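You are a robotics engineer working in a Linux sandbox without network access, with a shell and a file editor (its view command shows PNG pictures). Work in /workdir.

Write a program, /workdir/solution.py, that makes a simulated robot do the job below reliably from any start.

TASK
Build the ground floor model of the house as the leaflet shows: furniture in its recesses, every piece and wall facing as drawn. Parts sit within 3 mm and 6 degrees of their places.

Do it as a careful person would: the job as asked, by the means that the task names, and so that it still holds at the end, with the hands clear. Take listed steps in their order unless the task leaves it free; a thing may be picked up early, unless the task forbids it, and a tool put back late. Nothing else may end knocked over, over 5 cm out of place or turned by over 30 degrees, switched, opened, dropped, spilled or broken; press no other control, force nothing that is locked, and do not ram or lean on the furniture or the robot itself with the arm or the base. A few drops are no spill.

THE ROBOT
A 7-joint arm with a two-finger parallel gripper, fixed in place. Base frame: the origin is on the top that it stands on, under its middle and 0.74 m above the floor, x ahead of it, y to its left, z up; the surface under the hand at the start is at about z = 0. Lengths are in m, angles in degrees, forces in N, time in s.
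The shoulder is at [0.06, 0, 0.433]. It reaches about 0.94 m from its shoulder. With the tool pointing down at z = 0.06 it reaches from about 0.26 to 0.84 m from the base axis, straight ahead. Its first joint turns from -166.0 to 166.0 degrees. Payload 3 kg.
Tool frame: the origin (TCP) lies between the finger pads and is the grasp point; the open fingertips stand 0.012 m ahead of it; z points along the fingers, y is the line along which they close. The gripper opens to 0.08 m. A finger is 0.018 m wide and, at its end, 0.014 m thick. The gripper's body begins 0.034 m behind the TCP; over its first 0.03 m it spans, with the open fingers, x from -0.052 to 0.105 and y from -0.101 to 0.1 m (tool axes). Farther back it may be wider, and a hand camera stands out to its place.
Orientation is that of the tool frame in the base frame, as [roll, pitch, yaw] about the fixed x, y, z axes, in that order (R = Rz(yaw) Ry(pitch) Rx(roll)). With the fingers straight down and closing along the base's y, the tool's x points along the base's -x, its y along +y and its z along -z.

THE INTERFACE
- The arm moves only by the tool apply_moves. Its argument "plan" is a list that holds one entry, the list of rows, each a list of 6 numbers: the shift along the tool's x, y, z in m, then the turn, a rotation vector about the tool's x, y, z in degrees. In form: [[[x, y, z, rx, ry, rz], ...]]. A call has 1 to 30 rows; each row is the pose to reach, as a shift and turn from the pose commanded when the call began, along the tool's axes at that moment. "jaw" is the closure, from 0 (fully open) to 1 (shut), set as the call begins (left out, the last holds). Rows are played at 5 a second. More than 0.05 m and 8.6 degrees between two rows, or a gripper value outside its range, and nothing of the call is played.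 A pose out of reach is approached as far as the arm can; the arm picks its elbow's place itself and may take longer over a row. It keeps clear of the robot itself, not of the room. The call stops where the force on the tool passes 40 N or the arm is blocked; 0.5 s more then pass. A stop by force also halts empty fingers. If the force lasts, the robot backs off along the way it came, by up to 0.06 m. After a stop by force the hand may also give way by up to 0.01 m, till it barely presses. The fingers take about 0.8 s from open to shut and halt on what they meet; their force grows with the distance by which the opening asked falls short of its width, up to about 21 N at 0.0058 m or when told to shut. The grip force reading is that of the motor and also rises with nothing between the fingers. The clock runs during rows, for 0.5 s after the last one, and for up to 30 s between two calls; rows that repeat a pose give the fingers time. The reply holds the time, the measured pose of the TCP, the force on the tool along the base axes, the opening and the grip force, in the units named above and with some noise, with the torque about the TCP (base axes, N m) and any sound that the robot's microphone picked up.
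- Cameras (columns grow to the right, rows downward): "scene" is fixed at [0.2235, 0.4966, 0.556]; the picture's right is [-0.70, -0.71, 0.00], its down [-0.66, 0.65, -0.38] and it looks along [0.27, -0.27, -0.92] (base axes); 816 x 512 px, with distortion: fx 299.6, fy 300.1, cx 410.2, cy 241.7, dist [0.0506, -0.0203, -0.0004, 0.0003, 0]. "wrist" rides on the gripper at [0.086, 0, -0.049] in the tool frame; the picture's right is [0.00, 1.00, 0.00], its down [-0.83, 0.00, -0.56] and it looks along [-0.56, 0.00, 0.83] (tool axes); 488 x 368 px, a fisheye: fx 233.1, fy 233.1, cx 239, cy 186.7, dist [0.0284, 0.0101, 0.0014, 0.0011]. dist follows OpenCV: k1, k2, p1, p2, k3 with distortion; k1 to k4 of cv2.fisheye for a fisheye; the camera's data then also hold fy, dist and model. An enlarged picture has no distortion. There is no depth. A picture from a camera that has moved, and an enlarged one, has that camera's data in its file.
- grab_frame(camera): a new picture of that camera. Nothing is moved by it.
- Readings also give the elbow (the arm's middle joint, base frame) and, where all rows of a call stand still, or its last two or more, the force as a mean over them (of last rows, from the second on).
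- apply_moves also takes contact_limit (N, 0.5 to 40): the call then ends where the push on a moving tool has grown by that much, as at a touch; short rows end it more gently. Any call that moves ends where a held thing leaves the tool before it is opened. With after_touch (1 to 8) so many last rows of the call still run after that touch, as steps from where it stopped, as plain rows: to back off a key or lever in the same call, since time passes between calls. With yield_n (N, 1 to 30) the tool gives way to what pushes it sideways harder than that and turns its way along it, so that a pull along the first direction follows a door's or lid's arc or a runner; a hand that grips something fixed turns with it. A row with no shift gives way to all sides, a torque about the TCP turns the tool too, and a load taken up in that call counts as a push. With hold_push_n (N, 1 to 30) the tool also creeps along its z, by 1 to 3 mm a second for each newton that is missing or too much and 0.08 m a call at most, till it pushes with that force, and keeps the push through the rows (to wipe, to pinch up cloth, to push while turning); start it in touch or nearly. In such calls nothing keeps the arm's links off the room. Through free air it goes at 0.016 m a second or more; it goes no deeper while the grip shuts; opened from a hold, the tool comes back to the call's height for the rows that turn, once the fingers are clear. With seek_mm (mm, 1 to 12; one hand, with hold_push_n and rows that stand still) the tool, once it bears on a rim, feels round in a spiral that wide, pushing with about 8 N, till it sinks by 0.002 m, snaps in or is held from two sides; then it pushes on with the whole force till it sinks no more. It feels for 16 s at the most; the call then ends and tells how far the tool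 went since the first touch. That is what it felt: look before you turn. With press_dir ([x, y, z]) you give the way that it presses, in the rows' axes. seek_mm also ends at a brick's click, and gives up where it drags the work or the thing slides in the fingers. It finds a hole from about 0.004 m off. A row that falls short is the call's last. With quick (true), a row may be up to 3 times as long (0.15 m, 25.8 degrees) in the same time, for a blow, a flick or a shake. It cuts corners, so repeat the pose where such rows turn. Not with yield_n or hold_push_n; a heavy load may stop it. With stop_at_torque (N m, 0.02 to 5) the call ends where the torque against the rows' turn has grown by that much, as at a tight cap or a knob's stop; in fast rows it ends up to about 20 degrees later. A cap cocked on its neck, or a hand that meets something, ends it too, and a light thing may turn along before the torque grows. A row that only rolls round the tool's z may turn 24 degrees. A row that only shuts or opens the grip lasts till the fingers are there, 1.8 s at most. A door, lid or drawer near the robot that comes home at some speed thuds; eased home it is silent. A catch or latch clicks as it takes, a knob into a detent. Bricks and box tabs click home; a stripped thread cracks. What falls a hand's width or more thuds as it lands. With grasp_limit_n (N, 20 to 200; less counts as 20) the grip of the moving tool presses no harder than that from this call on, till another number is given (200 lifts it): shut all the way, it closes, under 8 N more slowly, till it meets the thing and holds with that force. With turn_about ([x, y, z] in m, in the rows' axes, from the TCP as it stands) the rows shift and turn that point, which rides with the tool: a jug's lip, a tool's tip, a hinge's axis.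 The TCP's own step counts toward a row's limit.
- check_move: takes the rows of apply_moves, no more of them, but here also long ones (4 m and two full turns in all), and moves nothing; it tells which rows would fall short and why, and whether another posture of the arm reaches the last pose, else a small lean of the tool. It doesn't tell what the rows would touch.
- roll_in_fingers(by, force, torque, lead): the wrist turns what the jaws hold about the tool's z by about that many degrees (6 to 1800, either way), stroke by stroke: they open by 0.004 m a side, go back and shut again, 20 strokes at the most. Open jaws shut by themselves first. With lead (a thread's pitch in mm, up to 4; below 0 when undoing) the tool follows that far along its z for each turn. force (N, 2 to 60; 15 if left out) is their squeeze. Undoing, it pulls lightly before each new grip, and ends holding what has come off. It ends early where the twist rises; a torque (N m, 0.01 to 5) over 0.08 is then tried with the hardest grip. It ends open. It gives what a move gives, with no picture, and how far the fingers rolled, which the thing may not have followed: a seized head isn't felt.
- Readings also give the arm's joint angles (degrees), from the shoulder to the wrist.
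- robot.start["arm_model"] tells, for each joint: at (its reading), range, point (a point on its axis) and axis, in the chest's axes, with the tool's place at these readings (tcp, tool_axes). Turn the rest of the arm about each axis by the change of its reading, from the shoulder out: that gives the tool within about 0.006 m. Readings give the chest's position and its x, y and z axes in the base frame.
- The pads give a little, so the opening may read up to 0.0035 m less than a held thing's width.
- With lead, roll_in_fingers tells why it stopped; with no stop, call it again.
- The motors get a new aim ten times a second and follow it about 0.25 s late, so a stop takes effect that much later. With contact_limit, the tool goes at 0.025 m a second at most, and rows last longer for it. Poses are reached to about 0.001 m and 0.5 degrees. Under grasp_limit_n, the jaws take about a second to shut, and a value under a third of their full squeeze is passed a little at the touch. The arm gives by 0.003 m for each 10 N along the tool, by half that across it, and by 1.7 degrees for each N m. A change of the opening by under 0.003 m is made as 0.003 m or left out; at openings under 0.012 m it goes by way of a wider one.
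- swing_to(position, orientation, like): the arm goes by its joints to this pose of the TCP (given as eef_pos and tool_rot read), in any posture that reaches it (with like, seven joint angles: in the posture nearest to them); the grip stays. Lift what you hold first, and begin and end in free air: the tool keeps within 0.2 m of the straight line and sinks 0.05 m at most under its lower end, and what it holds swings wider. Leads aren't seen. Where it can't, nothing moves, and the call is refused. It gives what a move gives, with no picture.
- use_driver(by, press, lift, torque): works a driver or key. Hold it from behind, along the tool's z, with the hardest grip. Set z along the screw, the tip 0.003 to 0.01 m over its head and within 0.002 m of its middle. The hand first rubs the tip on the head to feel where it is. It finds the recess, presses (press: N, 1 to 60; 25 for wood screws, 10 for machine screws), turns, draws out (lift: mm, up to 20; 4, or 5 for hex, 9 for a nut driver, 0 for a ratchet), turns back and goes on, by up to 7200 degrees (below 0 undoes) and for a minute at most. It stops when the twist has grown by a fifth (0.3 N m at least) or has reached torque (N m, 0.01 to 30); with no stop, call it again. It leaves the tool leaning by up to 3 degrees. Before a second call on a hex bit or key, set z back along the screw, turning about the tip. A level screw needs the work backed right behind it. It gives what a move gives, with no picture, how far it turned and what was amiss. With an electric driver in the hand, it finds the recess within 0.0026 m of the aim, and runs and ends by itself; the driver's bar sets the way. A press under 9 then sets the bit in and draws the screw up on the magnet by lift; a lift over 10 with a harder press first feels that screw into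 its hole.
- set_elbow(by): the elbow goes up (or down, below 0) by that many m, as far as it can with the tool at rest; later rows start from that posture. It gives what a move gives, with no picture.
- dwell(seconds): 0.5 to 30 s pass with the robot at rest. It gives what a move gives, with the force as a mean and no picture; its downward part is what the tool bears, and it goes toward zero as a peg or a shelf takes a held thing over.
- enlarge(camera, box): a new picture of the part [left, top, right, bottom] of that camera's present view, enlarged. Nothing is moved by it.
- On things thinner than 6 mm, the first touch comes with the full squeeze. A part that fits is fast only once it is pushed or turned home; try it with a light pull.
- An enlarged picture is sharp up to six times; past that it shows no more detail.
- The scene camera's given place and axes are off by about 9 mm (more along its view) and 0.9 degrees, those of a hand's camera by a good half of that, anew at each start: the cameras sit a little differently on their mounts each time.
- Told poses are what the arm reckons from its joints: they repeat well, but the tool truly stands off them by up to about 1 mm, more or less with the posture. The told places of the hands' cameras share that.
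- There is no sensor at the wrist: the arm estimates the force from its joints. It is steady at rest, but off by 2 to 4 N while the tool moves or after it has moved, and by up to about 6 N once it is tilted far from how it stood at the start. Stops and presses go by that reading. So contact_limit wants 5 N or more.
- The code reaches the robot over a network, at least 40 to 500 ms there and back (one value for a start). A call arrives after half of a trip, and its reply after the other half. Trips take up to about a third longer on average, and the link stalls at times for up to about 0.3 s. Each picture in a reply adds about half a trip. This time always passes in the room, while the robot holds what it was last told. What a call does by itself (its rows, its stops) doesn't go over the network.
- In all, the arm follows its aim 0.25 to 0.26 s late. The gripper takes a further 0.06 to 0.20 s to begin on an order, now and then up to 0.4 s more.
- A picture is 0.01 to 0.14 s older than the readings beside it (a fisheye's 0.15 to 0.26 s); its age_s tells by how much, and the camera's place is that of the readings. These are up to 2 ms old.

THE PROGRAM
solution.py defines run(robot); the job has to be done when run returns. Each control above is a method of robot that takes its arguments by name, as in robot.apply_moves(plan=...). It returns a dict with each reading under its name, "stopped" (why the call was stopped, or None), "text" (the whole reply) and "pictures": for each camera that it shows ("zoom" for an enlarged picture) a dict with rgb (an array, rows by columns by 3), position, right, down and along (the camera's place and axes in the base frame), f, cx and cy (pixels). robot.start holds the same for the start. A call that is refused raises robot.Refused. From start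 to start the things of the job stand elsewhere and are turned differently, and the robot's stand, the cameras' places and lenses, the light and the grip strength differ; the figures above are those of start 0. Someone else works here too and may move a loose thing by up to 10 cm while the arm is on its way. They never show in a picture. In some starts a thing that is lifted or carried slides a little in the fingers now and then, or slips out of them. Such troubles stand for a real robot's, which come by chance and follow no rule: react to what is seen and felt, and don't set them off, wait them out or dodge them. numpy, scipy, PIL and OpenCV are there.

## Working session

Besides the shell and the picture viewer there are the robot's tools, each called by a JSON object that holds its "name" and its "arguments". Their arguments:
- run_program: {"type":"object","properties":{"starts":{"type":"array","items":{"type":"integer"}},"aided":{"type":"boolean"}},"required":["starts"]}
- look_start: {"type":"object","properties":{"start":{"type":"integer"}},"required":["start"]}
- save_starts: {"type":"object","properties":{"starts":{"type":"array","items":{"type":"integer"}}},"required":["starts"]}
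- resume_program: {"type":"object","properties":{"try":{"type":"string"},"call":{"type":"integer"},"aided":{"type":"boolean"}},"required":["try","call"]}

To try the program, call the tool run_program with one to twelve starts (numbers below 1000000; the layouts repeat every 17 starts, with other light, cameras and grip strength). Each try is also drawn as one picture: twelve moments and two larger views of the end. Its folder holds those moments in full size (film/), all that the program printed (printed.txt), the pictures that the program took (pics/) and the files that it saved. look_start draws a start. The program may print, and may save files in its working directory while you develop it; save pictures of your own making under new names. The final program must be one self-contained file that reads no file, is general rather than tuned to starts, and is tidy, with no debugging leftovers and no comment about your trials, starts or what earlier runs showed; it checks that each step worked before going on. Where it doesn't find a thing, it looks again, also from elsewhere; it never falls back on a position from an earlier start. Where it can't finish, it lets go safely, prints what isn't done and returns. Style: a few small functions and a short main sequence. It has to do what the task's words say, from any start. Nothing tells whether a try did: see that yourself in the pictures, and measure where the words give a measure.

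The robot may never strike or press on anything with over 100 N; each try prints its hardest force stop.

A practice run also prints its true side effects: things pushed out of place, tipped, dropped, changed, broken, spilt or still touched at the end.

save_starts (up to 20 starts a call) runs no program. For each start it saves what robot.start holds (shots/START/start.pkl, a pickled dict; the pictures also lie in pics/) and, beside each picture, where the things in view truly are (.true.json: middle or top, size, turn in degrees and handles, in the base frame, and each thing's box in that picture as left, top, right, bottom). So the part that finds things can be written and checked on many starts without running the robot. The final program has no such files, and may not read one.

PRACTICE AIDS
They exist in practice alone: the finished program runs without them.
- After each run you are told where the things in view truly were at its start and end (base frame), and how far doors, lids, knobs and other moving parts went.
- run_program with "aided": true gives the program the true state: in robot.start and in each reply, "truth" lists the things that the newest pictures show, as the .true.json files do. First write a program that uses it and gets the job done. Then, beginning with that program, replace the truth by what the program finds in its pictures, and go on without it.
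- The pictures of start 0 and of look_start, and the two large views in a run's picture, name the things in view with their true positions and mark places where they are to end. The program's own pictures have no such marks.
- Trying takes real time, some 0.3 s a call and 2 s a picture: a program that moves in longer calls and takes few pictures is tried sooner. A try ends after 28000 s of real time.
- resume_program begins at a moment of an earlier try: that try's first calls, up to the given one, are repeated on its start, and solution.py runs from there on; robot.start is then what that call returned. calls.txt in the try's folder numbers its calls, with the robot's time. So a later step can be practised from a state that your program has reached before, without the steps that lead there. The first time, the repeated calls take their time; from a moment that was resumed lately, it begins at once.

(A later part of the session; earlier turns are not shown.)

{"name": "run_program", "arguments": {"starts": [47,18,25,24,29]}}

```text
start 47: the program ran to its end; ended at 1348 s after 390 calls; force stops 0; side effects: none; picture: runs/018_start47/film.png
truly, at the start (base frame, m): model base middle [0.451, 0.279, 0.009], turned -4.0 degrees; front door wall middle [0.167, 0.296, 0.04], turned -10.0 degrees; spine wall middle [0.176, 0.345, 0.04], turned -10.0 degrees; lounge wall middle [0.184, 0.395, 0.04], turned -10.0 degrees; kitchen wall middle [0.749, 0.283, 0.036], turned -2.0 degrees; patio door wall middle [0.751, 0.333, 0.036], turned -2.0 degrees; gable wall middle [0.752, 0.383, 0.036], turned -2.0 degrees; model table middle [0.094, 0.228, 0.023], turned -10.0 degrees; model kitchen middle [0.242, 0.158, 0.025], turned 79.0 degrees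; model cabinet middle [0.644, 0.249, 0.037], turned 59.0 degrees; model sofa middle [0.829, 0.209, 0.025], turned -17.0 degrees; model staircase middle [0.65, 0.12, 0.013], turned 135.0 degrees; parts board middle [0.166, 0.291, 0.009], turned -10.0 degrees; leaflet middle [0.482, 0.58, 0.133], turned 0.0 degrees
truly, at the end (base frame, m): model base middle [0.451, 0.279, 0.009], turned -4.0 degrees; front door wall middle [0.446, 0.203, 0.043], turned -4.0 degrees; spine wall middle [0.451, 0.271, 0.043], turned -4.0 degrees; lounge wall middle [0.457, 0.355, 0.043], turned -4.0 degrees; kitchen wall middle [0.468, 0.236, 0.046], turned 86.0 degrees; patio door wall middle [0.352, 0.286, 0.046], turned 86.0 degrees; gable wall middle [0.552, 0.272, 0.046], turned 86.0 degrees; model table middle [0.406, 0.315, 0.029], turned -4.0 degrees; model kitchen middle [0.4, 0.224, 0.031], turned 176.0 degrees; model cabinet middle [0.474, 0.336, 0.043], turned -4.0 degrees; model sofa middle [0.521, 0.327, 0.031], turned -4.0 degrees; model staircase middle [0.527, 0.232, 0.04], turned -4.0 degrees; parts board middle [0.749, 0.278, 0.009], turned -2.0 degrees; leaflet middle [0.482, 0.58, 0.133], turned 0.0 degrees; parts board middle [0.166, 0.291, 0.009], turned -10.0 degrees
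The ground floor is built.

start 18: the program ran to its end; ended at 1631 s after 533 calls; force stops 0; side effects: none; picture: runs/018_start18/film.png
truly, at the start (base frame, m): model base middle [0.491, 0.097, 0.009], turned -131.0 degrees; front door wall middle [0.717, 0.326, 0.04], turned -158.0 degrees; spine wall middle [0.736, 0.28, 0.04], turned -158.0 degrees; lounge wall middle [0.754, 0.233, 0.04], turned -158.0 degrees; kitchen wall middle [0.302, -0.112, 0.036], turned -136.0 degrees; patio door wall middle [0.337, -0.148, 0.036], turned -136.0 degrees; gable wall middle [0.372, -0.184, 0.036], turned -136.0 degrees; model table middle [0.744, 0.423, 0.023], turned -158.0 degrees; model kitchen middle [0.593, 0.39, 0.025], turned 143.0 degrees; model cabinet middle [0.27, -0.091, 0.037], turned -29.0 degrees; model sofa middle [0.186, -0.046, 0.025], turned 136.0 degrees; model staircase middle [0.269, 0.001, 0.034], turned 176.0 degrees; parts board middle [0.716, 0.331, 0.009], turned -158.0 degrees; leaflet middle [0.737, -0.066, 0.133], turned -134.0 degrees
truly, at the end (base frame, m): model base middle [0.491, 0.097, 0.009], turned -131.0 degrees; front door wall middle [0.434, 0.146, 0.043], turned -131.0 degrees; spine wall middle [0.486, 0.102, 0.043], turned -131.0 degrees; lounge wall middle [0.55, 0.048, 0.043], turned -131.0 degrees; kitchen wall middle [0.447, 0.109, 0.046], turned 139.0 degrees; patio door wall middle [0.557, 0.173, 0.046], turned -41.0 degrees; gable wall middle [0.427, 0.021, 0.046], turned -40.0 degrees; model table middle [0.548, 0.112, 0.029], turned 49.0 degrees; model kitchen middle [0.479, 0.172, 0.031], turned 49.0 degrees; model cabinet middle [0.523, 0.046, 0.043], turned -131.0 degrees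; model sofa middle [0.488, 0.013, 0.031], turned -131.0 degrees; model staircase middle [0.408, 0.065, 0.04], turned -130.0 degrees; parts board middle [0.298, -0.109, 0.009], turned -136.0 degrees; leaflet middle [0.737, -0.066, 0.133], turned -134.0 degrees
cabinet: the fingers did not get round it
cabinet: the fingers did not get round it
cabinet: the fingers did not get round it
cabinet: the fingers did not get round it
cabinet: the fingers did not get round it
staircase: it did not come free
kitchen wall: there is no way to its place
The ground floor is built.

start 25: the program ran to its end; ended at 1623 s after 535 calls; force stops 1, the hardest at 41 N; side effects: none; picture: runs/018_start25/film.png
truly, at the start (base frame, m): model base middle [0.352, 0.224, 0.009], turned -83.0 degrees; front door wall middle [0.079, 0.257, 0.04], turned -1.0 degrees; spine wall middle [0.08, 0.307, 0.04], turned -1.0 degrees; lounge wall middle [0.081, 0.357, 0.04], turned -1.0 degrees; kitchen wall middle [0.654, 0.267, 0.036], turned -1.0 degrees; patio door wall middle [0.655, 0.317, 0.036], turned -1.0 degrees; gable wall middle [0.656, 0.367, 0.036], turned -1.0 degrees; model table middle [0.174, 0.086, 0.015], turned -57.0 degrees; model kitchen middle [0.198, 0.2, 0.025], turned 77.0 degrees; model cabinet middle [0.66, 0.199, 0.037], turned 84.0 degrees; model sofa middle [0.765, 0.156, 0.025], turned 54.0 degrees; model staircase middle [0.65, 0.093, 0.026], turned -96.0 degrees; leaflet middle [0.412, 0.513, 0.133], turned 1.0 degrees; parts board middle [0.079, 0.252, 0.009], turned -1.0 degrees
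truly, at the end (base frame, m): model base middle [0.352, 0.224, 0.009], turned -83.0 degrees; front door wall middle [0.277, 0.215, 0.043], turned -83.0 degrees; spine wall middle [0.344, 0.223, 0.043], turned -83.0 degrees; lounge wall middle [0.428, 0.234, 0.043], turned -83.0 degrees; kitchen wall middle [0.313, 0.199, 0.046], turned -173.0 degrees; patio door wall middle [0.34, 0.324, 0.046], turned 7.0 degrees; gable wall middle [0.365, 0.125, 0.046], turned 7.0 degrees; model table middle [0.379, 0.276, 0.029], turned -83.0 degrees; model kitchen middle [0.289, 0.264, 0.031], turned 97.0 degrees; model cabinet middle [0.412, 0.213, 0.043], turned -83.0 degrees; model sofa middle [0.414, 0.165, 0.031], turned -82.0 degrees; model staircase middle [0.321, 0.141, 0.04], turned -83.0 degrees; leaflet middle [0.412, 0.513, 0.133], turned 1.0 degrees; parts board middle [0.654, 0.262, 0.009], turned -1.0 degrees; parts board middle [0.079, 0.252, 0.009], turned -1.0 degrees
table: it has moved
table: it did not come free
table: the arm was stopped on its way
table: the arm was stopped on its way
kitchen: it does not go in
The ground floor is built.

start 24: the program ran to its end; ended at 1086 s after 387 calls; force stops 0; side effects: none; picture: runs/018_start24/film.png
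truly, at the start (base frame, m): model base middle [0.37, 0.288, 0.009], turned -89.0 degrees; front door wall middle [0.037, 0.311, 0.04], turned 0.0 degrees; spine wall middle [0.037, 0.361, 0.04], turned 0.0 degrees; lounge wall middle [0.037, 0.411, 0.04], turned 0.0 degrees; kitchen wall middle [0.662, 0.314, 0.036], turned -2.0 degrees; patio door wall middle [0.663, 0.364, 0.036], turned -2.0 degrees; gable wall middle [0.665, 0.414, 0.036], turned -2.0 degrees; model table middle [0.189, 0.089, 0.015], turned 85.0 degrees; model kitchen middle [0.098, 0.231, 0.025], turned 0.0 degrees; model cabinet middle [0.591, 0.105, 0.029], turned 7.0 degrees; model sofa middle [0.663, 0.155, 0.02], turned -139.0 degrees; model staircase middle [0.782, 0.148, 0.013], turned -131.0 degrees; leaflet middle [0.398, 0.561, 0.133], turned -2.0 degrees; parts board middle [0.037, 0.306, 0.009], turned 0.0 degrees
truly, at the end (base frame, m): model base middle [0.37, 0.288, 0.009], turned -89.0 degrees; front door wall middle [0.037, 0.311, 0.04], turned 0.0 degrees; spine wall middle [0.037, 0.361, 0.04], turned 0.0 degrees; lounge wall middle [0.037, 0.411, 0.04], turned 0.0 degrees; kitchen wall middle [0.662, 0.314, 0.036], turned -2.0 degrees; patio door wall middle [0.663, 0.364, 0.036], turned -2.0 degrees; gable wall middle [0.665, 0.414, 0.036], turned -2.0 degrees; model table middle [0.403, 0.336, 0.029], turned 91.0 degrees; model kitchen middle [0.098, 0.231, 0.025], turned 0.0 degrees; model cabinet middle [0.429, 0.271, 0.043], turned -89.0 degrees; model sofa middle [0.425, 0.223, 0.031], turned -89.0 degrees; model staircase middle [0.782, 0.148, 0.013], turned -131.0 degrees; parts board middle [0.037, 0.306, 0.009], turned 0.0 degrees; leaflet middle [0.398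, 0.561, 0.133], turned -2.0 degrees
cabinet: it does not go in
kitchen: it has moved
kitchen: it has moved
kitchen: it has moved
kitchen: it has moved
kitchen: it has moved
kitchen: it has moved
kitchen: it has moved
kitchen: it has moved
kitchen: it has moved
kitchen: it has moved
kitchen: it has moved
kitchen: it has moved
kitchen: it has moved
Stopped: the kitchen could not be put in
Not in place: kitchen, staircase, lounge wall, spine wall, front door wall, kitchen wall, patio door wall, gable wall

start 29: the program ran to its end; ended at 2136 s after 799 calls; force stops 0; side effects: none; picture: runs/018_start29/film.png
truly, at the start (base frame, m): model base middle [0.459, 0.305, 0.009], turned -2.0 degrees; front door wall middle [0.128, 0.299, 0.04], turned 11.0 degrees; spine wall middle [0.119, 0.348, 0.04], turned 11.0 degrees; lounge wall middle [0.11, 0.397, 0.04], turned 11.0 degrees; kitchen wall middle [0.732, 0.304, 0.036], turned 1.0 degrees; patio door wall middle [0.731, 0.354, 0.036], turned 1.0 degrees; gable wall middle [0.731, 0.404, 0.036], turned 1.0 degrees; model table middle [0.258, 0.168, 0.02], turned 60.0 degrees; model kitchen middle [0.202, 0.231, 0.025], turned 11.0 degrees; model cabinet middle [0.696, 0.138, 0.009], turned 97.0 degrees; model sofa middle [0.631, 0.097, 0.017], turned 63.0 degrees; model staircase middle [0.85, 0.139, 0.026], turned 57.0 degrees; parts board middle [0.732, 0.299, 0.009], turned 1.0 degrees
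truly, at the end (base frame, m): model base middle [0.459, 0.305, 0.009], turned -2.0 degrees; front door wall middle [0.456, 0.229, 0.043], turned -2.0 degrees; spine wall middle [0.458, 0.297, 0.043], turned -2.0 degrees; lounge wall middle [0.461, 0.381, 0.043], turned -2.0 degrees; kitchen wall middle [0.477, 0.262, 0.046], turned 88.0 degrees; patio door wall middle [0.359, 0.309, 0.046], turned 88.0 degrees; gable wall middle [0.558, 0.302, 0.046], turned 88.0 degrees; model table middle [0.412, 0.34, 0.029], turned -2.0 degrees; model kitchen middle [0.409, 0.249, 0.031], turned 178.0 degrees; model cabinet middle [0.478, 0.361, 0.043], turned -2.0 degrees; model sofa middle [0.526, 0.355, 0.031], turned -2.0 degrees; model staircase middle [0.536, 0.26, 0.04], turned -2.0 degrees; leaflet middle [0.483, 0.566, 0.133], turned 1.0 degrees; parts board middle [0.732, 0.299, 0.009], turned 1.0 degrees
sofa: it does not go in
lounge wall: it did not come free
lounge wall: it has slipped out of the fingers
lounge wall: it does not go in
lounge wall: it did not come free
lounge wall: it has slipped out of the fingers
lounge wall: it does not go in
lounge wall: it does not go in
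gable wall: it did not come free
gable wall: it has slipped out of the fingers
The ground floor is built.
```

```bash
cd /workdir; grep -n -A8 ">> kitchen call" runs/018_start24/log.txt | cut -c1-180 | head -30; grep -B22 "does not go in" runs/018_start24/log.txt | grep -v "jaw" | cut -c1-160 | head -24; tail -qn1 runs/018*/log.txt
```

```text
146:>> kitchen call 238 real 616
147-  plan kitchen final c8.6 tilt 22 23 w68.0 o75.0 a272 [ 0.  0. 28.] in [-0. 19. 46.] up [ 0.  0. 50.] 11s
148-    #239 apply_moves {'jaw': 0.0} F [0.8, -1.1, -0.1] w80.0   
149-    fit approach kitchen v [53] q 0.00 [ 0.  0.  0. -0.  0.  0.]
150-  !! take it has moved
151-  !! install it has moved
152:>> kitchen call 241 real 640
153-  recognise kitchen [54, 55] 0.46 0.26 [ 97.8 230.5  25.1] yaw -180.0 tilt 0.3
154-  plan kitchen final c8.9 tilt 22 23 w68.0 o75.0 a272 [ 0.  0. 28.] in [-0. 19. 46.] up [ 0.  0. 50.] 3s
155-    #252 apply_moves {'jaw': 0.0} F [0.1, 1.0, 1.2] w80.0   
156-    fit approach kitchen v [56] q 0.00 [ 0.  0.  0. -0.  0. -0.]
157-  !! take it has moved
158-  !! install it has moved
159:>> kitchen call 255 real 670
160-  recognise kitchen [57, 58] 0.44 0.24 [ 97.7 230.5  24.6] yaw 180.0 tilt 0.3
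161-  plan kitchen final c9.1 tilt 22 23 w68.0 o75.0 a239 [ 0.  0. 30.] in [-0. 19. 46.] up [ 0.  0. 50.] 4s
162-    #264 apply_moves {'jaw': 0.0} F [0.1, -0.5, -0.8] w80.0   
163-    fit approach kitchen v [59] q 0.00 [-0.  0.  0.  0.  0. -0.]
164-  !! take it has moved
165-  !! install it has moved
166:>> kitchen call 267 real 696
167-  recognise kitchen [60, 61] 0.46 0.25 [ 97.8 230.5  24.9] yaw 180.0 tilt 0.3
168-  plan kitchen final c9.7 tilt 22 23 w68.0 o75.0 a272 [ 0.  0. 28.] in [-0. 19. 46.] up [ 0.  0. 50.] 3s
169-    #276 apply_moves {'jaw': 0.0} F [0.9, -0.2, -0.8] w80.0   
170-    fit approach kitchen v [62] q 0.00 [ 0. -0.  0. -0. -0. -0.]
171-  !! take it has moved
172-  !! install it has moved
173:>> kitchen call 279 real 723
174-  recognise kitchen [63, 64] 0.44 0.25 [ 97.7 230.6  24.9] yaw 180.0 tilt 0.3
175-  plan kitchen final c9.4 tilt 22 23 w68.0 o75.0 a239 [ 0.  0. 30.] in [-0. 19. 46.] up [ 0.  0. 50.] 3s
    fit sight base v [39] q 0.80 [ 0.5  0.1 -0.  -0.  -0.  -0.1]
    #174 apply_moves {'contact_limit': 7} F [0.5, 0.0, 0.2] w12.5 [-0.1  0.2  8.1 -0.  -0.1  0. ]  
    steer [ 0.1 -0.2 -0.2 -0.  -0.2  0. ]
    #176 apply_moves {'contact_limit': 6} F [-0.2, -0.4, 1.4] w12.5 [-0.1 -0.1  5.  -0.  -0.2  0. ] stopped in row 3: touch 
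    #178 apply_moves {'contact_limit': 7} F [0.4, 1.1, -1.3] w12.5 [-0.2  0.1  9.8 -0.  -0.1  0. ]  
    fit sight cabinet v [40] q 0.69 [ 0.3  0.   0.1  0.  -0.1 -0. ]
    fit sight base v [40] q 0.80 [-0.3 -0.   0.   0.  -0.   0. ]
    #180 apply_moves {'contact_limit': 7} F [-0.1, -0.5, 0.5] w12.5 [0.3 0.2 7.5 0.2 0.2 0. ]  
    steer [ 0.1 -0.   0.   0.2  0.2  0. ]
    #182 apply_moves {'contact_limit': 6} F [-0.2, -0.4, 0.7] w12.5 [0.3 0.2 4.7 0.2 0.2 0. ] stopped in row 3: touch 
    #184 apply_moves {'contact_limit': 7} F [0.3, -0.6, -1.0] w12.5 [-0.2 -1.   9.8 -0.3  0.4  0. ]  
    fit sight cabinet v [41] q 0.65 [ 0.   0.  -0.2  0.   0.   0. ]
    fit sight base v [41] q 0.79 [-0.1  0.1  0.   0.  -0.   0. ]
    #186 apply_moves {'contact_limit': 7} F [0.1, -0.7, -0.7] w12.5 [ 1.4  1.3  7.6 -0.1 -0.6 -0. ]  
    steer [-0.2  0.1 -0.1 -0.1 -0.6 -0. ]
    #190 apply_moves {'contact_limit': 6} F [-0.7, -0.8, 1.1] w12.5 [-0.2  0.8  5.  -0.1 -0.6 -0. ] stopped in row 3: touch 
    #192 apply_moves {'contact_limit': 7} F [-1.0, -0.5, 1.1] w12.5 [-0.3 -0.3  8.5  0.2  0.2 -0. ]  
    fit sight cabinet v [42] q 0.67 [ 0.1  0.   0.2  0.  -0.1  0. ]
    fit sight base v [42] q 0.80 [ 0.  0. -0. -0. -0. -0.]
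    #194 apply_moves {'contact_limit': 7} F [-0.3, -0.9, 0.7] w12.5 [-0.3  0.6  8.6  0.2  0.2  0.1]  
    steer [0.  0.1 0.2 0.2 0.2 0.1]
    #196 apply_moves {'contact_limit': 6} F [-0.6, -0.4, 1.0] w12.5 [-0.3  0.1  4.8  0.2  0.2  0.1] stopped in row 3: touch 
  !! put it does not go in
  !! install it does not go in
real 1643 cpu 376 mem 1047
real 982 cpu 210 mem 602
real 1636 cpu 405 mem 1061
real 2056 cpu 372 mem 1027
real 1288 cpu 312 mem 1021
```

```bash
cd /workdir && ls && wc -l src/*.py
```

```text
build
dev
pics
runs
shots
solution.py
src
start0
  214 src/10_geometry.py
   95 src/20_things.py
  211 src/30_vision.py
  104 src/40_arm.py
  103 src/50_bench.py
  193 src/60_finding.py
  181 src/70_gripping.py
  144 src/80_placing.py
  116 src/90_main.py
 1361 total
```

```bash
cd /workdir && cat src/00*.py src/10*.py src/20*.py
```

```text
"""Builds the ground floor of the house model.

Every thing is a set of coloured blocks whose edges are fitted to enlarged pictures of the hand camera.
Poses are 4 x 4 matrices in the base frame; a box is a pose whose axes are scaled to its half sizes.
"""
import collections
import functools
import itertools

import cv2
import numpy as np
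from numpy.linalg import inv, norm
from scipy.optimize import least_squares
from scipy.spatial.transform import Rotation

MM = 1e-3
RANDOM = np.random.default_rng(0)


class Trouble(Exception):
    """A step did not work."""


# ---------------------------------------------------------------- geometry

def frame(place=(0, 0, 0), turn=(0, 0, 0)):
    """Pose(s) from a place and a rotation vector in degrees."""
    place, turn = np.broadcast_arrays(np.asarray(place, float), np.asarray(turn, float))
    T = np.tile(np.eye(4), place.shape[:-1] + (1, 1))
    T[..., :3, :3] = Rotation.from_rotvec(np.array(turn).reshape(-1, 3), degrees=True).as_matrix().reshape(turn.shape + (3,))
    T[..., :3, 3] = place
    return T


def turned(axis, degrees):
    return frame(turn=np.multiply.outer(degrees, np.eye(3)['xyz'.index(axis)]))


def raised(T, height):
    return frame((0, 0, height)) @ T


def turn_of(T):
    return Rotation.from_matrix(T[..., :3, :3]).as_rotvec(degrees=True)


def heading_of(T):
    return np.degrees(np.arctan2(T[1, 0], T[0, 0]))


def level(T):
    return frame(T[:3, 3], (0, 0, heading_of(T)))


def apply(T, points):
    return points @ np.swapaxes(T[..., :3, :3], -1, -2) + (T[:, None, :3, 3] if T.ndim > 2 else T[:3, 3])


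def unit(v):
    return v / (norm(v, axis=-1, keepdims=True) + 1e-12)


def between(A, B, share):
    """The poses at these shares of the straight way from A to B."""
    step = inv(A) @ B
    return A @ frame(np.multiply.outer(share, step[:3, 3]), np.multiply.outer(share, turn_of(step)))


def combined(*groups):
    """All products of one pose from each group."""
    return functools.reduce(lambda A, B: (A[:, None] @ B).reshape(-1, 4, 4), [np.reshape(g, (-1, 4, 4)) for g in groups])


def sphere(count):
    """Directions spread evenly all round."""
    z, turn = np.linspace(1, -1, count), np.arange(count) * np.pi * (3 - 5 ** 0.5)
    return np.c_[np.sqrt(1 - z * z)[:, None] * np.c_[np.cos(turn), np.sin(turn)], z]


def grid(*axes):
    return np.stack(np.meshgrid(*axes), -1).reshape(-1, len(axes))


def boxes(*spans):
    """Boxes from (x0, x1, y0, y1, z0, z1) in mm."""
    spans = np.reshape(spans, (-1, 3, 2)) * MM
    B = frame(spans.mean(2))
    B[:, :3, :3] *= np.diff(spans)[:, None, :, 0] / 2
    return B


def clearance(movers, fixed, far=0.03):
    """For each row of moving boxes, a lower bound of its gap to the fixed boxes (separating axes)."""
    half = norm(fixed[:, :3, :3], axis=1)
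    inside = np.einsum('fij,nkfi->nkfj', fixed[:, :3, :3] / half[:, None], movers[:, :, None, :3, 3] - fixed[:, :3, 3])
    rough = norm(np.maximum(abs(inside) - half, 0), axis=3) - norm(movers[..., :3, :3], axis=(2, 3))[..., None]
    n, k, f = np.nonzero(rough < far)
    A, B = np.swapaxes(movers[n, k], 1, 2)[..., :3], np.swapaxes(fixed[f], 1, 2)[..., :3]
    crossed = np.cross(A[:, :3, None], B[:, None, :3]).reshape(-1, 9, 3) + 1e-11
    axes = np.concatenate([A[:, :3], B[:, :3], crossed], 1)
    axes /= norm(axes, axis=2, keepdims=True)
    spans = abs(axes @ np.swapaxes(np.concatenate([A[:, 3:] - B[:, 3:], A[:, :3], B[:, :3]], 1), 1, 2))
    gaps = np.full(len(movers), far)
    np.minimum.at(gaps, n, (spans[..., 0] - spans[..., 1:].sum(2)).max(1))
    return gaps


def hidden(eye, points, blocks):
    """Which points lie behind these boxes, seen from the eye."""
    back = inv(blocks)
    start = back[:, :3, :3] @ eye + back[:, :3, 3]
    pace = 1 / (back[:, :3, :3] @ (points - eye).T + 1e-9)
    middle, half = -start[..., None] * pace, abs(pace)
    enter, leave = (middle - half).max(1), (middle + half).min(1)
    return ((enter < leave - 1e-6) & (leave > 0) & (enter < 1 - 0.4 * MM / norm(points - eye, axis=1))).any(0)


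def carve(box, hole):
    """What is left of a span (3 x 2) without the hole, as spans."""
    box, rest = box.copy(), []
    if (np.minimum(box[:, 1], hole[:, 1]) <= np.maximum(box[:, 0], hole[:, 0])).any():
        return [box]
    for axis in (2, 1, 0):
        for side, sign in ((0, 1), (1, -1)):
            if sign * box[axis, side] < sign * hole[axis, side]:
                rest.append(box.copy())
                rest[-1][axis, 1 - side] = box[axis, side] = hole[axis, side]
    return rest


class Shape:
    """Blocks (colour, x0, x1, y0, y1, z0, z1) in mm; a later one replaces earlier ones, and no colour cuts a hole.

    Edges and faces are sampled about every `step` mm. `rounding` is the radius of the edges above the plinth.
    """

    def __init__(self, step, *blocks, rounding=0.0):
        self.blocks, solids = blocks, []
        for number, (colour, *span) in enumerate(blocks, 1):
            span = np.reshape(span, (3, 2)).astype(float)
            solids = [(n, s) for n, old in solids for s in carve(old, span)] + [(number, span)] * bool(colour)
        self.numbers = np.array([n for n, _ in solids])
        self.boxes = boxes(*[s for _, s in solids])
        self.low, self.high = np.array([s for _, s in solids]).transpose(2, 0, 1) * MM
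        low, high = self.low.min(0), self.high.max(0)
        self.size, self.middle, self.hull = high - low, (high + low) / 2, boxes(np.c_[low, high] / MM)
        self.corners = np.array([[a[0], b[1], c[2]] for pair in zip(self.low, self.high)
                                 for a, b, c in itertools.product(pair, repeat=3)])
        cuts = [np.unique(np.r_[self.low[:, a], self.high[:, a]]) for a in range(3)]
        counts = np.ceil(self.size / step / MM).astype(int)
        runs = [np.linspace(low[a], high[a], 2 * counts[a] + 1)[1::2] + 0.03 * MM for a in range(3)]
        self.paints = np.array([-1] + [list(PAINT).index(colour or 'base') for colour, *_ in blocks])
        self.edges, self.along, inward, seams = map(np.concatenate, zip(*[self.edges_along(a, cuts, runs) for a in range(3)]))
        self.faces, self.normals, self.tints = map(np.concatenate, zip(*[self.faces_across(a, cuts, runs) for a in range(3)]))
        self.step, self.inward = step * MM, inward * rounding * MM * (self.edges[:, 2:] > 3.5 * MM)
        self.faint = seams & (rounding < 1)

    def gap(self, A, B):
        """How far its corners move between two poses."""
        return norm(apply(A @ self.hull[0], CUBE) - apply(B @ self.hull[0], CUBE), axis=-1).max(-1)

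    def block_at(self, points):
        return (((points[:, None] > self.low) & (points[:, None] < self.high)).all(2) * self.numbers).max(1)

    def edges_along(self, axis, cuts, runs):
        """Points on creases and seams, their direction, at outer creases the way into the block, and which are
        mere seams between blocks of one paint."""
        P = grid(*[runs[a] if a == axis else cuts[a] for a in range(3)])
        around = np.roll([[0, 1, 1], [0, 1, -1], [0, -1, -1], [0, -1, 1]], axis, 1)
        ring = np.array([self.block_at(P + 1e-6 * way) for way in around])
        filled = (ring > 0).sum(0)
        real = (filled % 2 == 1) | (filled == 2) & (ring.sum(0) != 2 * ring.max(0))
        inward = ((ring > 0) & (filled == 1)).T @ around.astype(float)
        seam = (self.paints[ring] == self.paints[ring].max(0)).sum(0) == 2
        return P[real], np.tile(np.eye(3)[axis], (real.sum(), 1)), inward[real], (seam & (filled == 2))[real]

    def faces_across(self, axis, cuts, runs):
        """Points on the faces, their normals and their paints."""
        P = grid(*[cuts[a] if a == axis else runs[a] for a in range(3)])
        under, over = (self.block_at(P + sign * 1e-6 * np.eye(3)[axis]) for sign in (-1, 1))
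        real = (under > 0) != (over > 0)
        return P[real], np.outer(np.sign(under - over), np.eye(3)[axis])[real], self.paints[(under + over)[real]]

    def outline(self, eye):
        """The edge points where they show from the eye (a rounded edge lies inside the sharp one), and which are crisp."""
        across = unit(np.cross(self.along, self.edges - eye))
        depth = across * self.inward
        grazed = abs(depth.sum(1)) > abs(depth).sum(1) - 1e-9
        radius = abs(self.inward).max(1, keepdims=True)
        out = np.where(grazed[:, None], -np.sign(depth.sum(1))[:, None] * across, -unit(self.inward))
        return self.edges + self.inward + radius * out, (grazed | (radius[:, 0] < MM)) & ~self.faint

    def sketches(self):
        """For each of the WAYS of looking at it: points on edges along x, y and z, on faces, and 1 mm farther along
        those edges; and the paints of the face points."""
        points, tints, rarity = [], [], np.bincount(self.tints)[self.tints] ** -0.6
        for way in WAYS:
            eye = self.middle + 0.35 * way
            edges = [RANDOM.permutation(np.flatnonzero(self.along[:, axis] * ~self.faint))[:150] for axis in range(3)]
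            edges = np.concatenate([np.resize(some[~hidden(eye, self.edges[some], self.boxes)], FACES) for some in edges])
            faces = np.argsort(-(self.normals @ way - 0.1) * rarity / RANDOM.exponential(size=len(rarity)))[:120]
            faces = np.resize(faces[~hidden(eye, self.faces[faces], self.boxes)], FACES)
            outline = self.outline(eye)[0][edges]
            points.append(np.r_[outline, self.faces[faces], outline + self.along[edges] * MM])
            tints.append(self.tints[faces])
        return np.float32(points), np.array(tints)


WAYS, EDGES, FACES = sphere(300), 72, 24
CUBE = grid([-1, 1], [-1, 1], [-1, 1])
RESTS = frame(turn=[[0, 0, 0], [90, 0, 0], [-90, 0, 0], [0, 90, 0], [0, -90, 0], [180, 0, 0]])


# ---------------------------------------------------------------- the kit, as the leaflet shows it

def both(colour, x0, x1, *rest):
    return (colour, x0, x1, *rest), (colour, -x1, -x0, *rest)


def hollow(x, y, length, width, z0, z1):
    return None, x - length / 2, x + length / 2, y - width / 2, y + width / 2, z0, z1


def wall(colour, length, height, slots, *openings):
    """Long walls are notched from above, cross walls slotted from below."""
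    span = (34.5, 63) if height == 63 else (0, 29)
    return Shape(3, (colour, -length / 2, length / 2, -3, 3, 0, height), *[hollow(x, 0, 7.2, 6, *span) for x in slots],
                 *[(None, x0, x1, -3, 3, z0, z1) for x0, x1, z0, z1 in openings])


def board(*holders):
    blocks = [('board', -120, 120, -125, 125, 0, 8)]
    for x, y, length, width in holders:
        blocks += [('board', *hollow(x, y, length + 10, width + 10, 8, 17)[1:]), hollow(x, y, length, width, 8, 17)]
    return Shape(6, *blocks)


@functools.cache
def rack(name, walls):
    """A board with these walls in their holders, as plain slabs."""
    slabs = [(c, x0, x1, y + y0, y + y1, 8, 8 + z1) for part, y in RACKS[name].items() if part in walls
             for c, x0, x1, y0, y1, _, z1 in SHAPES[part].blocks[:1]]
    return Shape(6, *SHAPES[name].blocks, *slabs)


# Log brightness, log red/green and log green/blue, each against those of the base's wood.
PAINT = {'base': (0, 0, 0), 'board': (0.1, -0.07, -0.05), 'paper': (0.3, -0.15, -0.23), 'beige': (-0.23, -0.04, -0.09),
         'teak': (-0.5, 0.27, 0.17), 'rug': (-0.85, 0.13, -0.42), 'pane': (-0.25, -0.12, -0.17), 'cream': (-0.22, -0.04, -0.08),
         'steel': (-0.3, -0.12, -0.26), 'grey': (-0.44, -0.14, -0.27), 'yellow': (-0.05, -0.04, 0.31),
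         'white': (0.1, -0.12, -0.21), 'red': (-0.45, 0.38, -0.07), 'green': (-0.4, -0.33, 0.02),
         'purple': (-0.6, 0.11, -0.45), 'blue': (-0.4, -0.33, -0.45)}
# Scales a difference of tones by how much light and shade change it.
SHADE = np.float32([[1.8, 0, 0], [4.5, 9, 0], [1.5, -3.5, 6]])
SHAPES = {
    'base': Shape(3, ('base', -122, 122, -95, 95, 0, 18), *[hollow(0, y, 228, 7.2, 11, 18) for y in (76.1, -8, -76.1)],
                  hollow(66.1, 53.1, 49.6, 29.6, 14, 18), hollow(18.1, 58.1, 21.6, 19.6, 14, 18),
                  hollow(-48, 33.2, 63.6, 39.6, 14, 18), hollow(79, -42, 27.6, 55.6, 14, 18),
                  hollow(-48, -58, 69.6, 21.6, 14, 18)),
    'sofa': Shape(1.5, ('beige', -24, 24, -14, 14, 0, 3), ('beige', -18, 18, -14, 6, 3, 15.7), ('beige', -24, 24, 6, 14, 3, 32.2),
                  *both('beige', 18, 24, -14, 6, 3, 24), rounding=2),
    'table': Shape(1.5, ('rug', -31, 31, -19, 19, 0, 3), ('teak', -28, 28, -15, 15, 24.5, 29.2),
                   *both('teak', 21.8, 25.2, 9.4, 12.6, 3, 24.5), *both('teak', 21.8, 25.2, -12.6, -9.4, 3, 24.5)),
    'cabinet': Shape(1.5, ('teak', -10, 10, -9, 9, 0, 3.1), ('teak', -7.9, 7.9, -6.4, 6.4, 3.1, 57.4),
                     ('pane', -5.6, 5.6, -6.4, -6.3, 7, 28.7), ('pane', -5.6, 5.6, -6.4, -6.3, 32.3, 53.9)),
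    'kitchen': Shape(1.5, ('cream', -34, 34, -10, 10, 0, 3), ('cream', -34, 34, -10, 9, 3, 29.7), ('teak', -34, 34, -10, 10, 29.7, 32.7),
                     ('steel', -6, 18, -6.5, 6.5, 32.6, 32.7), ('steel', -33.9, -13, 8.9, 9, 3.3, 29.7)),
    'staircase': Shape(1.5, ('grey', -13, 13, -27, 27, 0, 3),
                       *[('grey', -13, 13, 9 * k - 27, 9 * k - 18, 3, 11.1 + 8.1 * k) for k in range(6)], rounding=0.5),
    'lounge wall': wall('yellow', 226, 63, (-100, 100), (46, 86, 37, 56)),
    'spine wall': wall('white', 226, 63, (-100, 20, 100), (34, 58, 7, 54)),
    'front door wall': wall('red', 226, 63, (-100, 20, 100), (-76, -24, 37, 56), (36, 60, 7, 54)),
    'kitchen wall': wall('green', 94, 56, (-34, 34), (-12, 12, 0, 45)),
    'patio door wall': wall('purple', 178, 56, (-76, -8, 76), (12, 56.5, 0, 45)),
    'gable wall': wall('blue', 178, 56, (-76, -8, 76), (22, 46, 30, 47)),
    'long board': board(*[(0, y, 228, 7.6) for y in (5, 55, 105)]),
    'cross board': board((0, 5, 96, 7.6), (0, 55, 180, 7.6), (0, 105, 180, 7.6), (-78, -77, 21.6, 19.6)),
    'leaflet': Shape(8, ('paper', -210, 210, 0, 2, 0, 297)),
}
RACKS = {'long board': {'front door wall': 5, 'spine wall': 55, 'lounge wall': 105},
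         'cross board': {'kitchen wall': 5, 'patio door wall': 55, 'gable wall': 105}}
PLACES = {name: frame(np.multiply(place, MM), (0, 0, yaw)) for name, place, yaw in (
    ('sofa', (66.1, 53.1, 14), 0), ('table', (-48, 33.2, 14), 0), ('cabinet', (18.1, 58.1, 14), 0),
    ('kitchen', (-48, -58, 14), 0), ('staircase', (79, -42, 14), 0),
    ('lounge wall', (0, 76.1, 11), 0), ('spine wall', (0, -8, 11), 0), ('front door wall', (0, -76.1, 11), 0),
    ('kitchen wall', (20, -42, 18), 90), ('patio door wall', (-100, 0, 18), 90), ('gable wall', (100, 0, 18), 90))}
SYMMETRIC = 'table', 'kitchen wall'
# A part that could be taken for a bit of another comes after it.
SEARCH_ORDER = *RACKS['long board'], *RACKS['cross board'], 'table', 'staircase', 'sofa', 'kitchen', 'cabinet'

CAMERA = frame((0.086, 0, -0.049), (0, -34.15, 0)) @ turned('z', 90)
SHOULDER = np.array([0.06, 0, 0.433])
TABLE_TOP = boxes((-1500, 1500, -1500, 1500, -100, -0.7))
# The robot's plate with its foot, the robot's own column, and the pole beside it.
STAND = boxes((-210, 146, -135, 216, 67, 101), (-125, 125, -125, 125, 0, 67), (-100, 135, -95, 95, 100, 130),
              (-70, 130, -75, 75, 130, 245), (-5, 125, -65, 65, 245, 540), (-196, -130, 132, 198, 100, 900))
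# The leaflet's prop and the wall of the room, seen from the leaflet's foot, and how far the table reaches in front of it.
BEHIND_LEAFLET, ROOM_WALL, TABLE_DEPTH = boxes((-215, 215, -3, 130, 0, 300)), boxes((-1500, 1500, 190, 400, 0, 1500)), 0.54
HAND = ((-22, 22, -102, 102, -50, -34), (-27, 27, -102, 102, -80, -50), (-32, 32, -104, 106, -155, -80),
        (-52, -25, -18, 18, -83, -44), (74, 113, -15, 15, -87, -45), (30, 85, -7, 7, -103, -68), (-45, 45, -45, 45, -290, -112))


def fingers(opening, margin=0):
    """Spans of the two fingers, which flare out toward the hand."""
    y = opening / MM / 2
    return [(-w - margin, w + margin, *sorted((side * (y + a - margin), side * (y + b))), z0, z1 + margin) for side in (1, -1)
            for w, a, b, z0, z1 in ((9, 0, 14, -8, 12), (10, 4, 20, -17, -8), (11, 4, 27, -36, -17))]

cat: 'src/00*.py': No such file or directory
```

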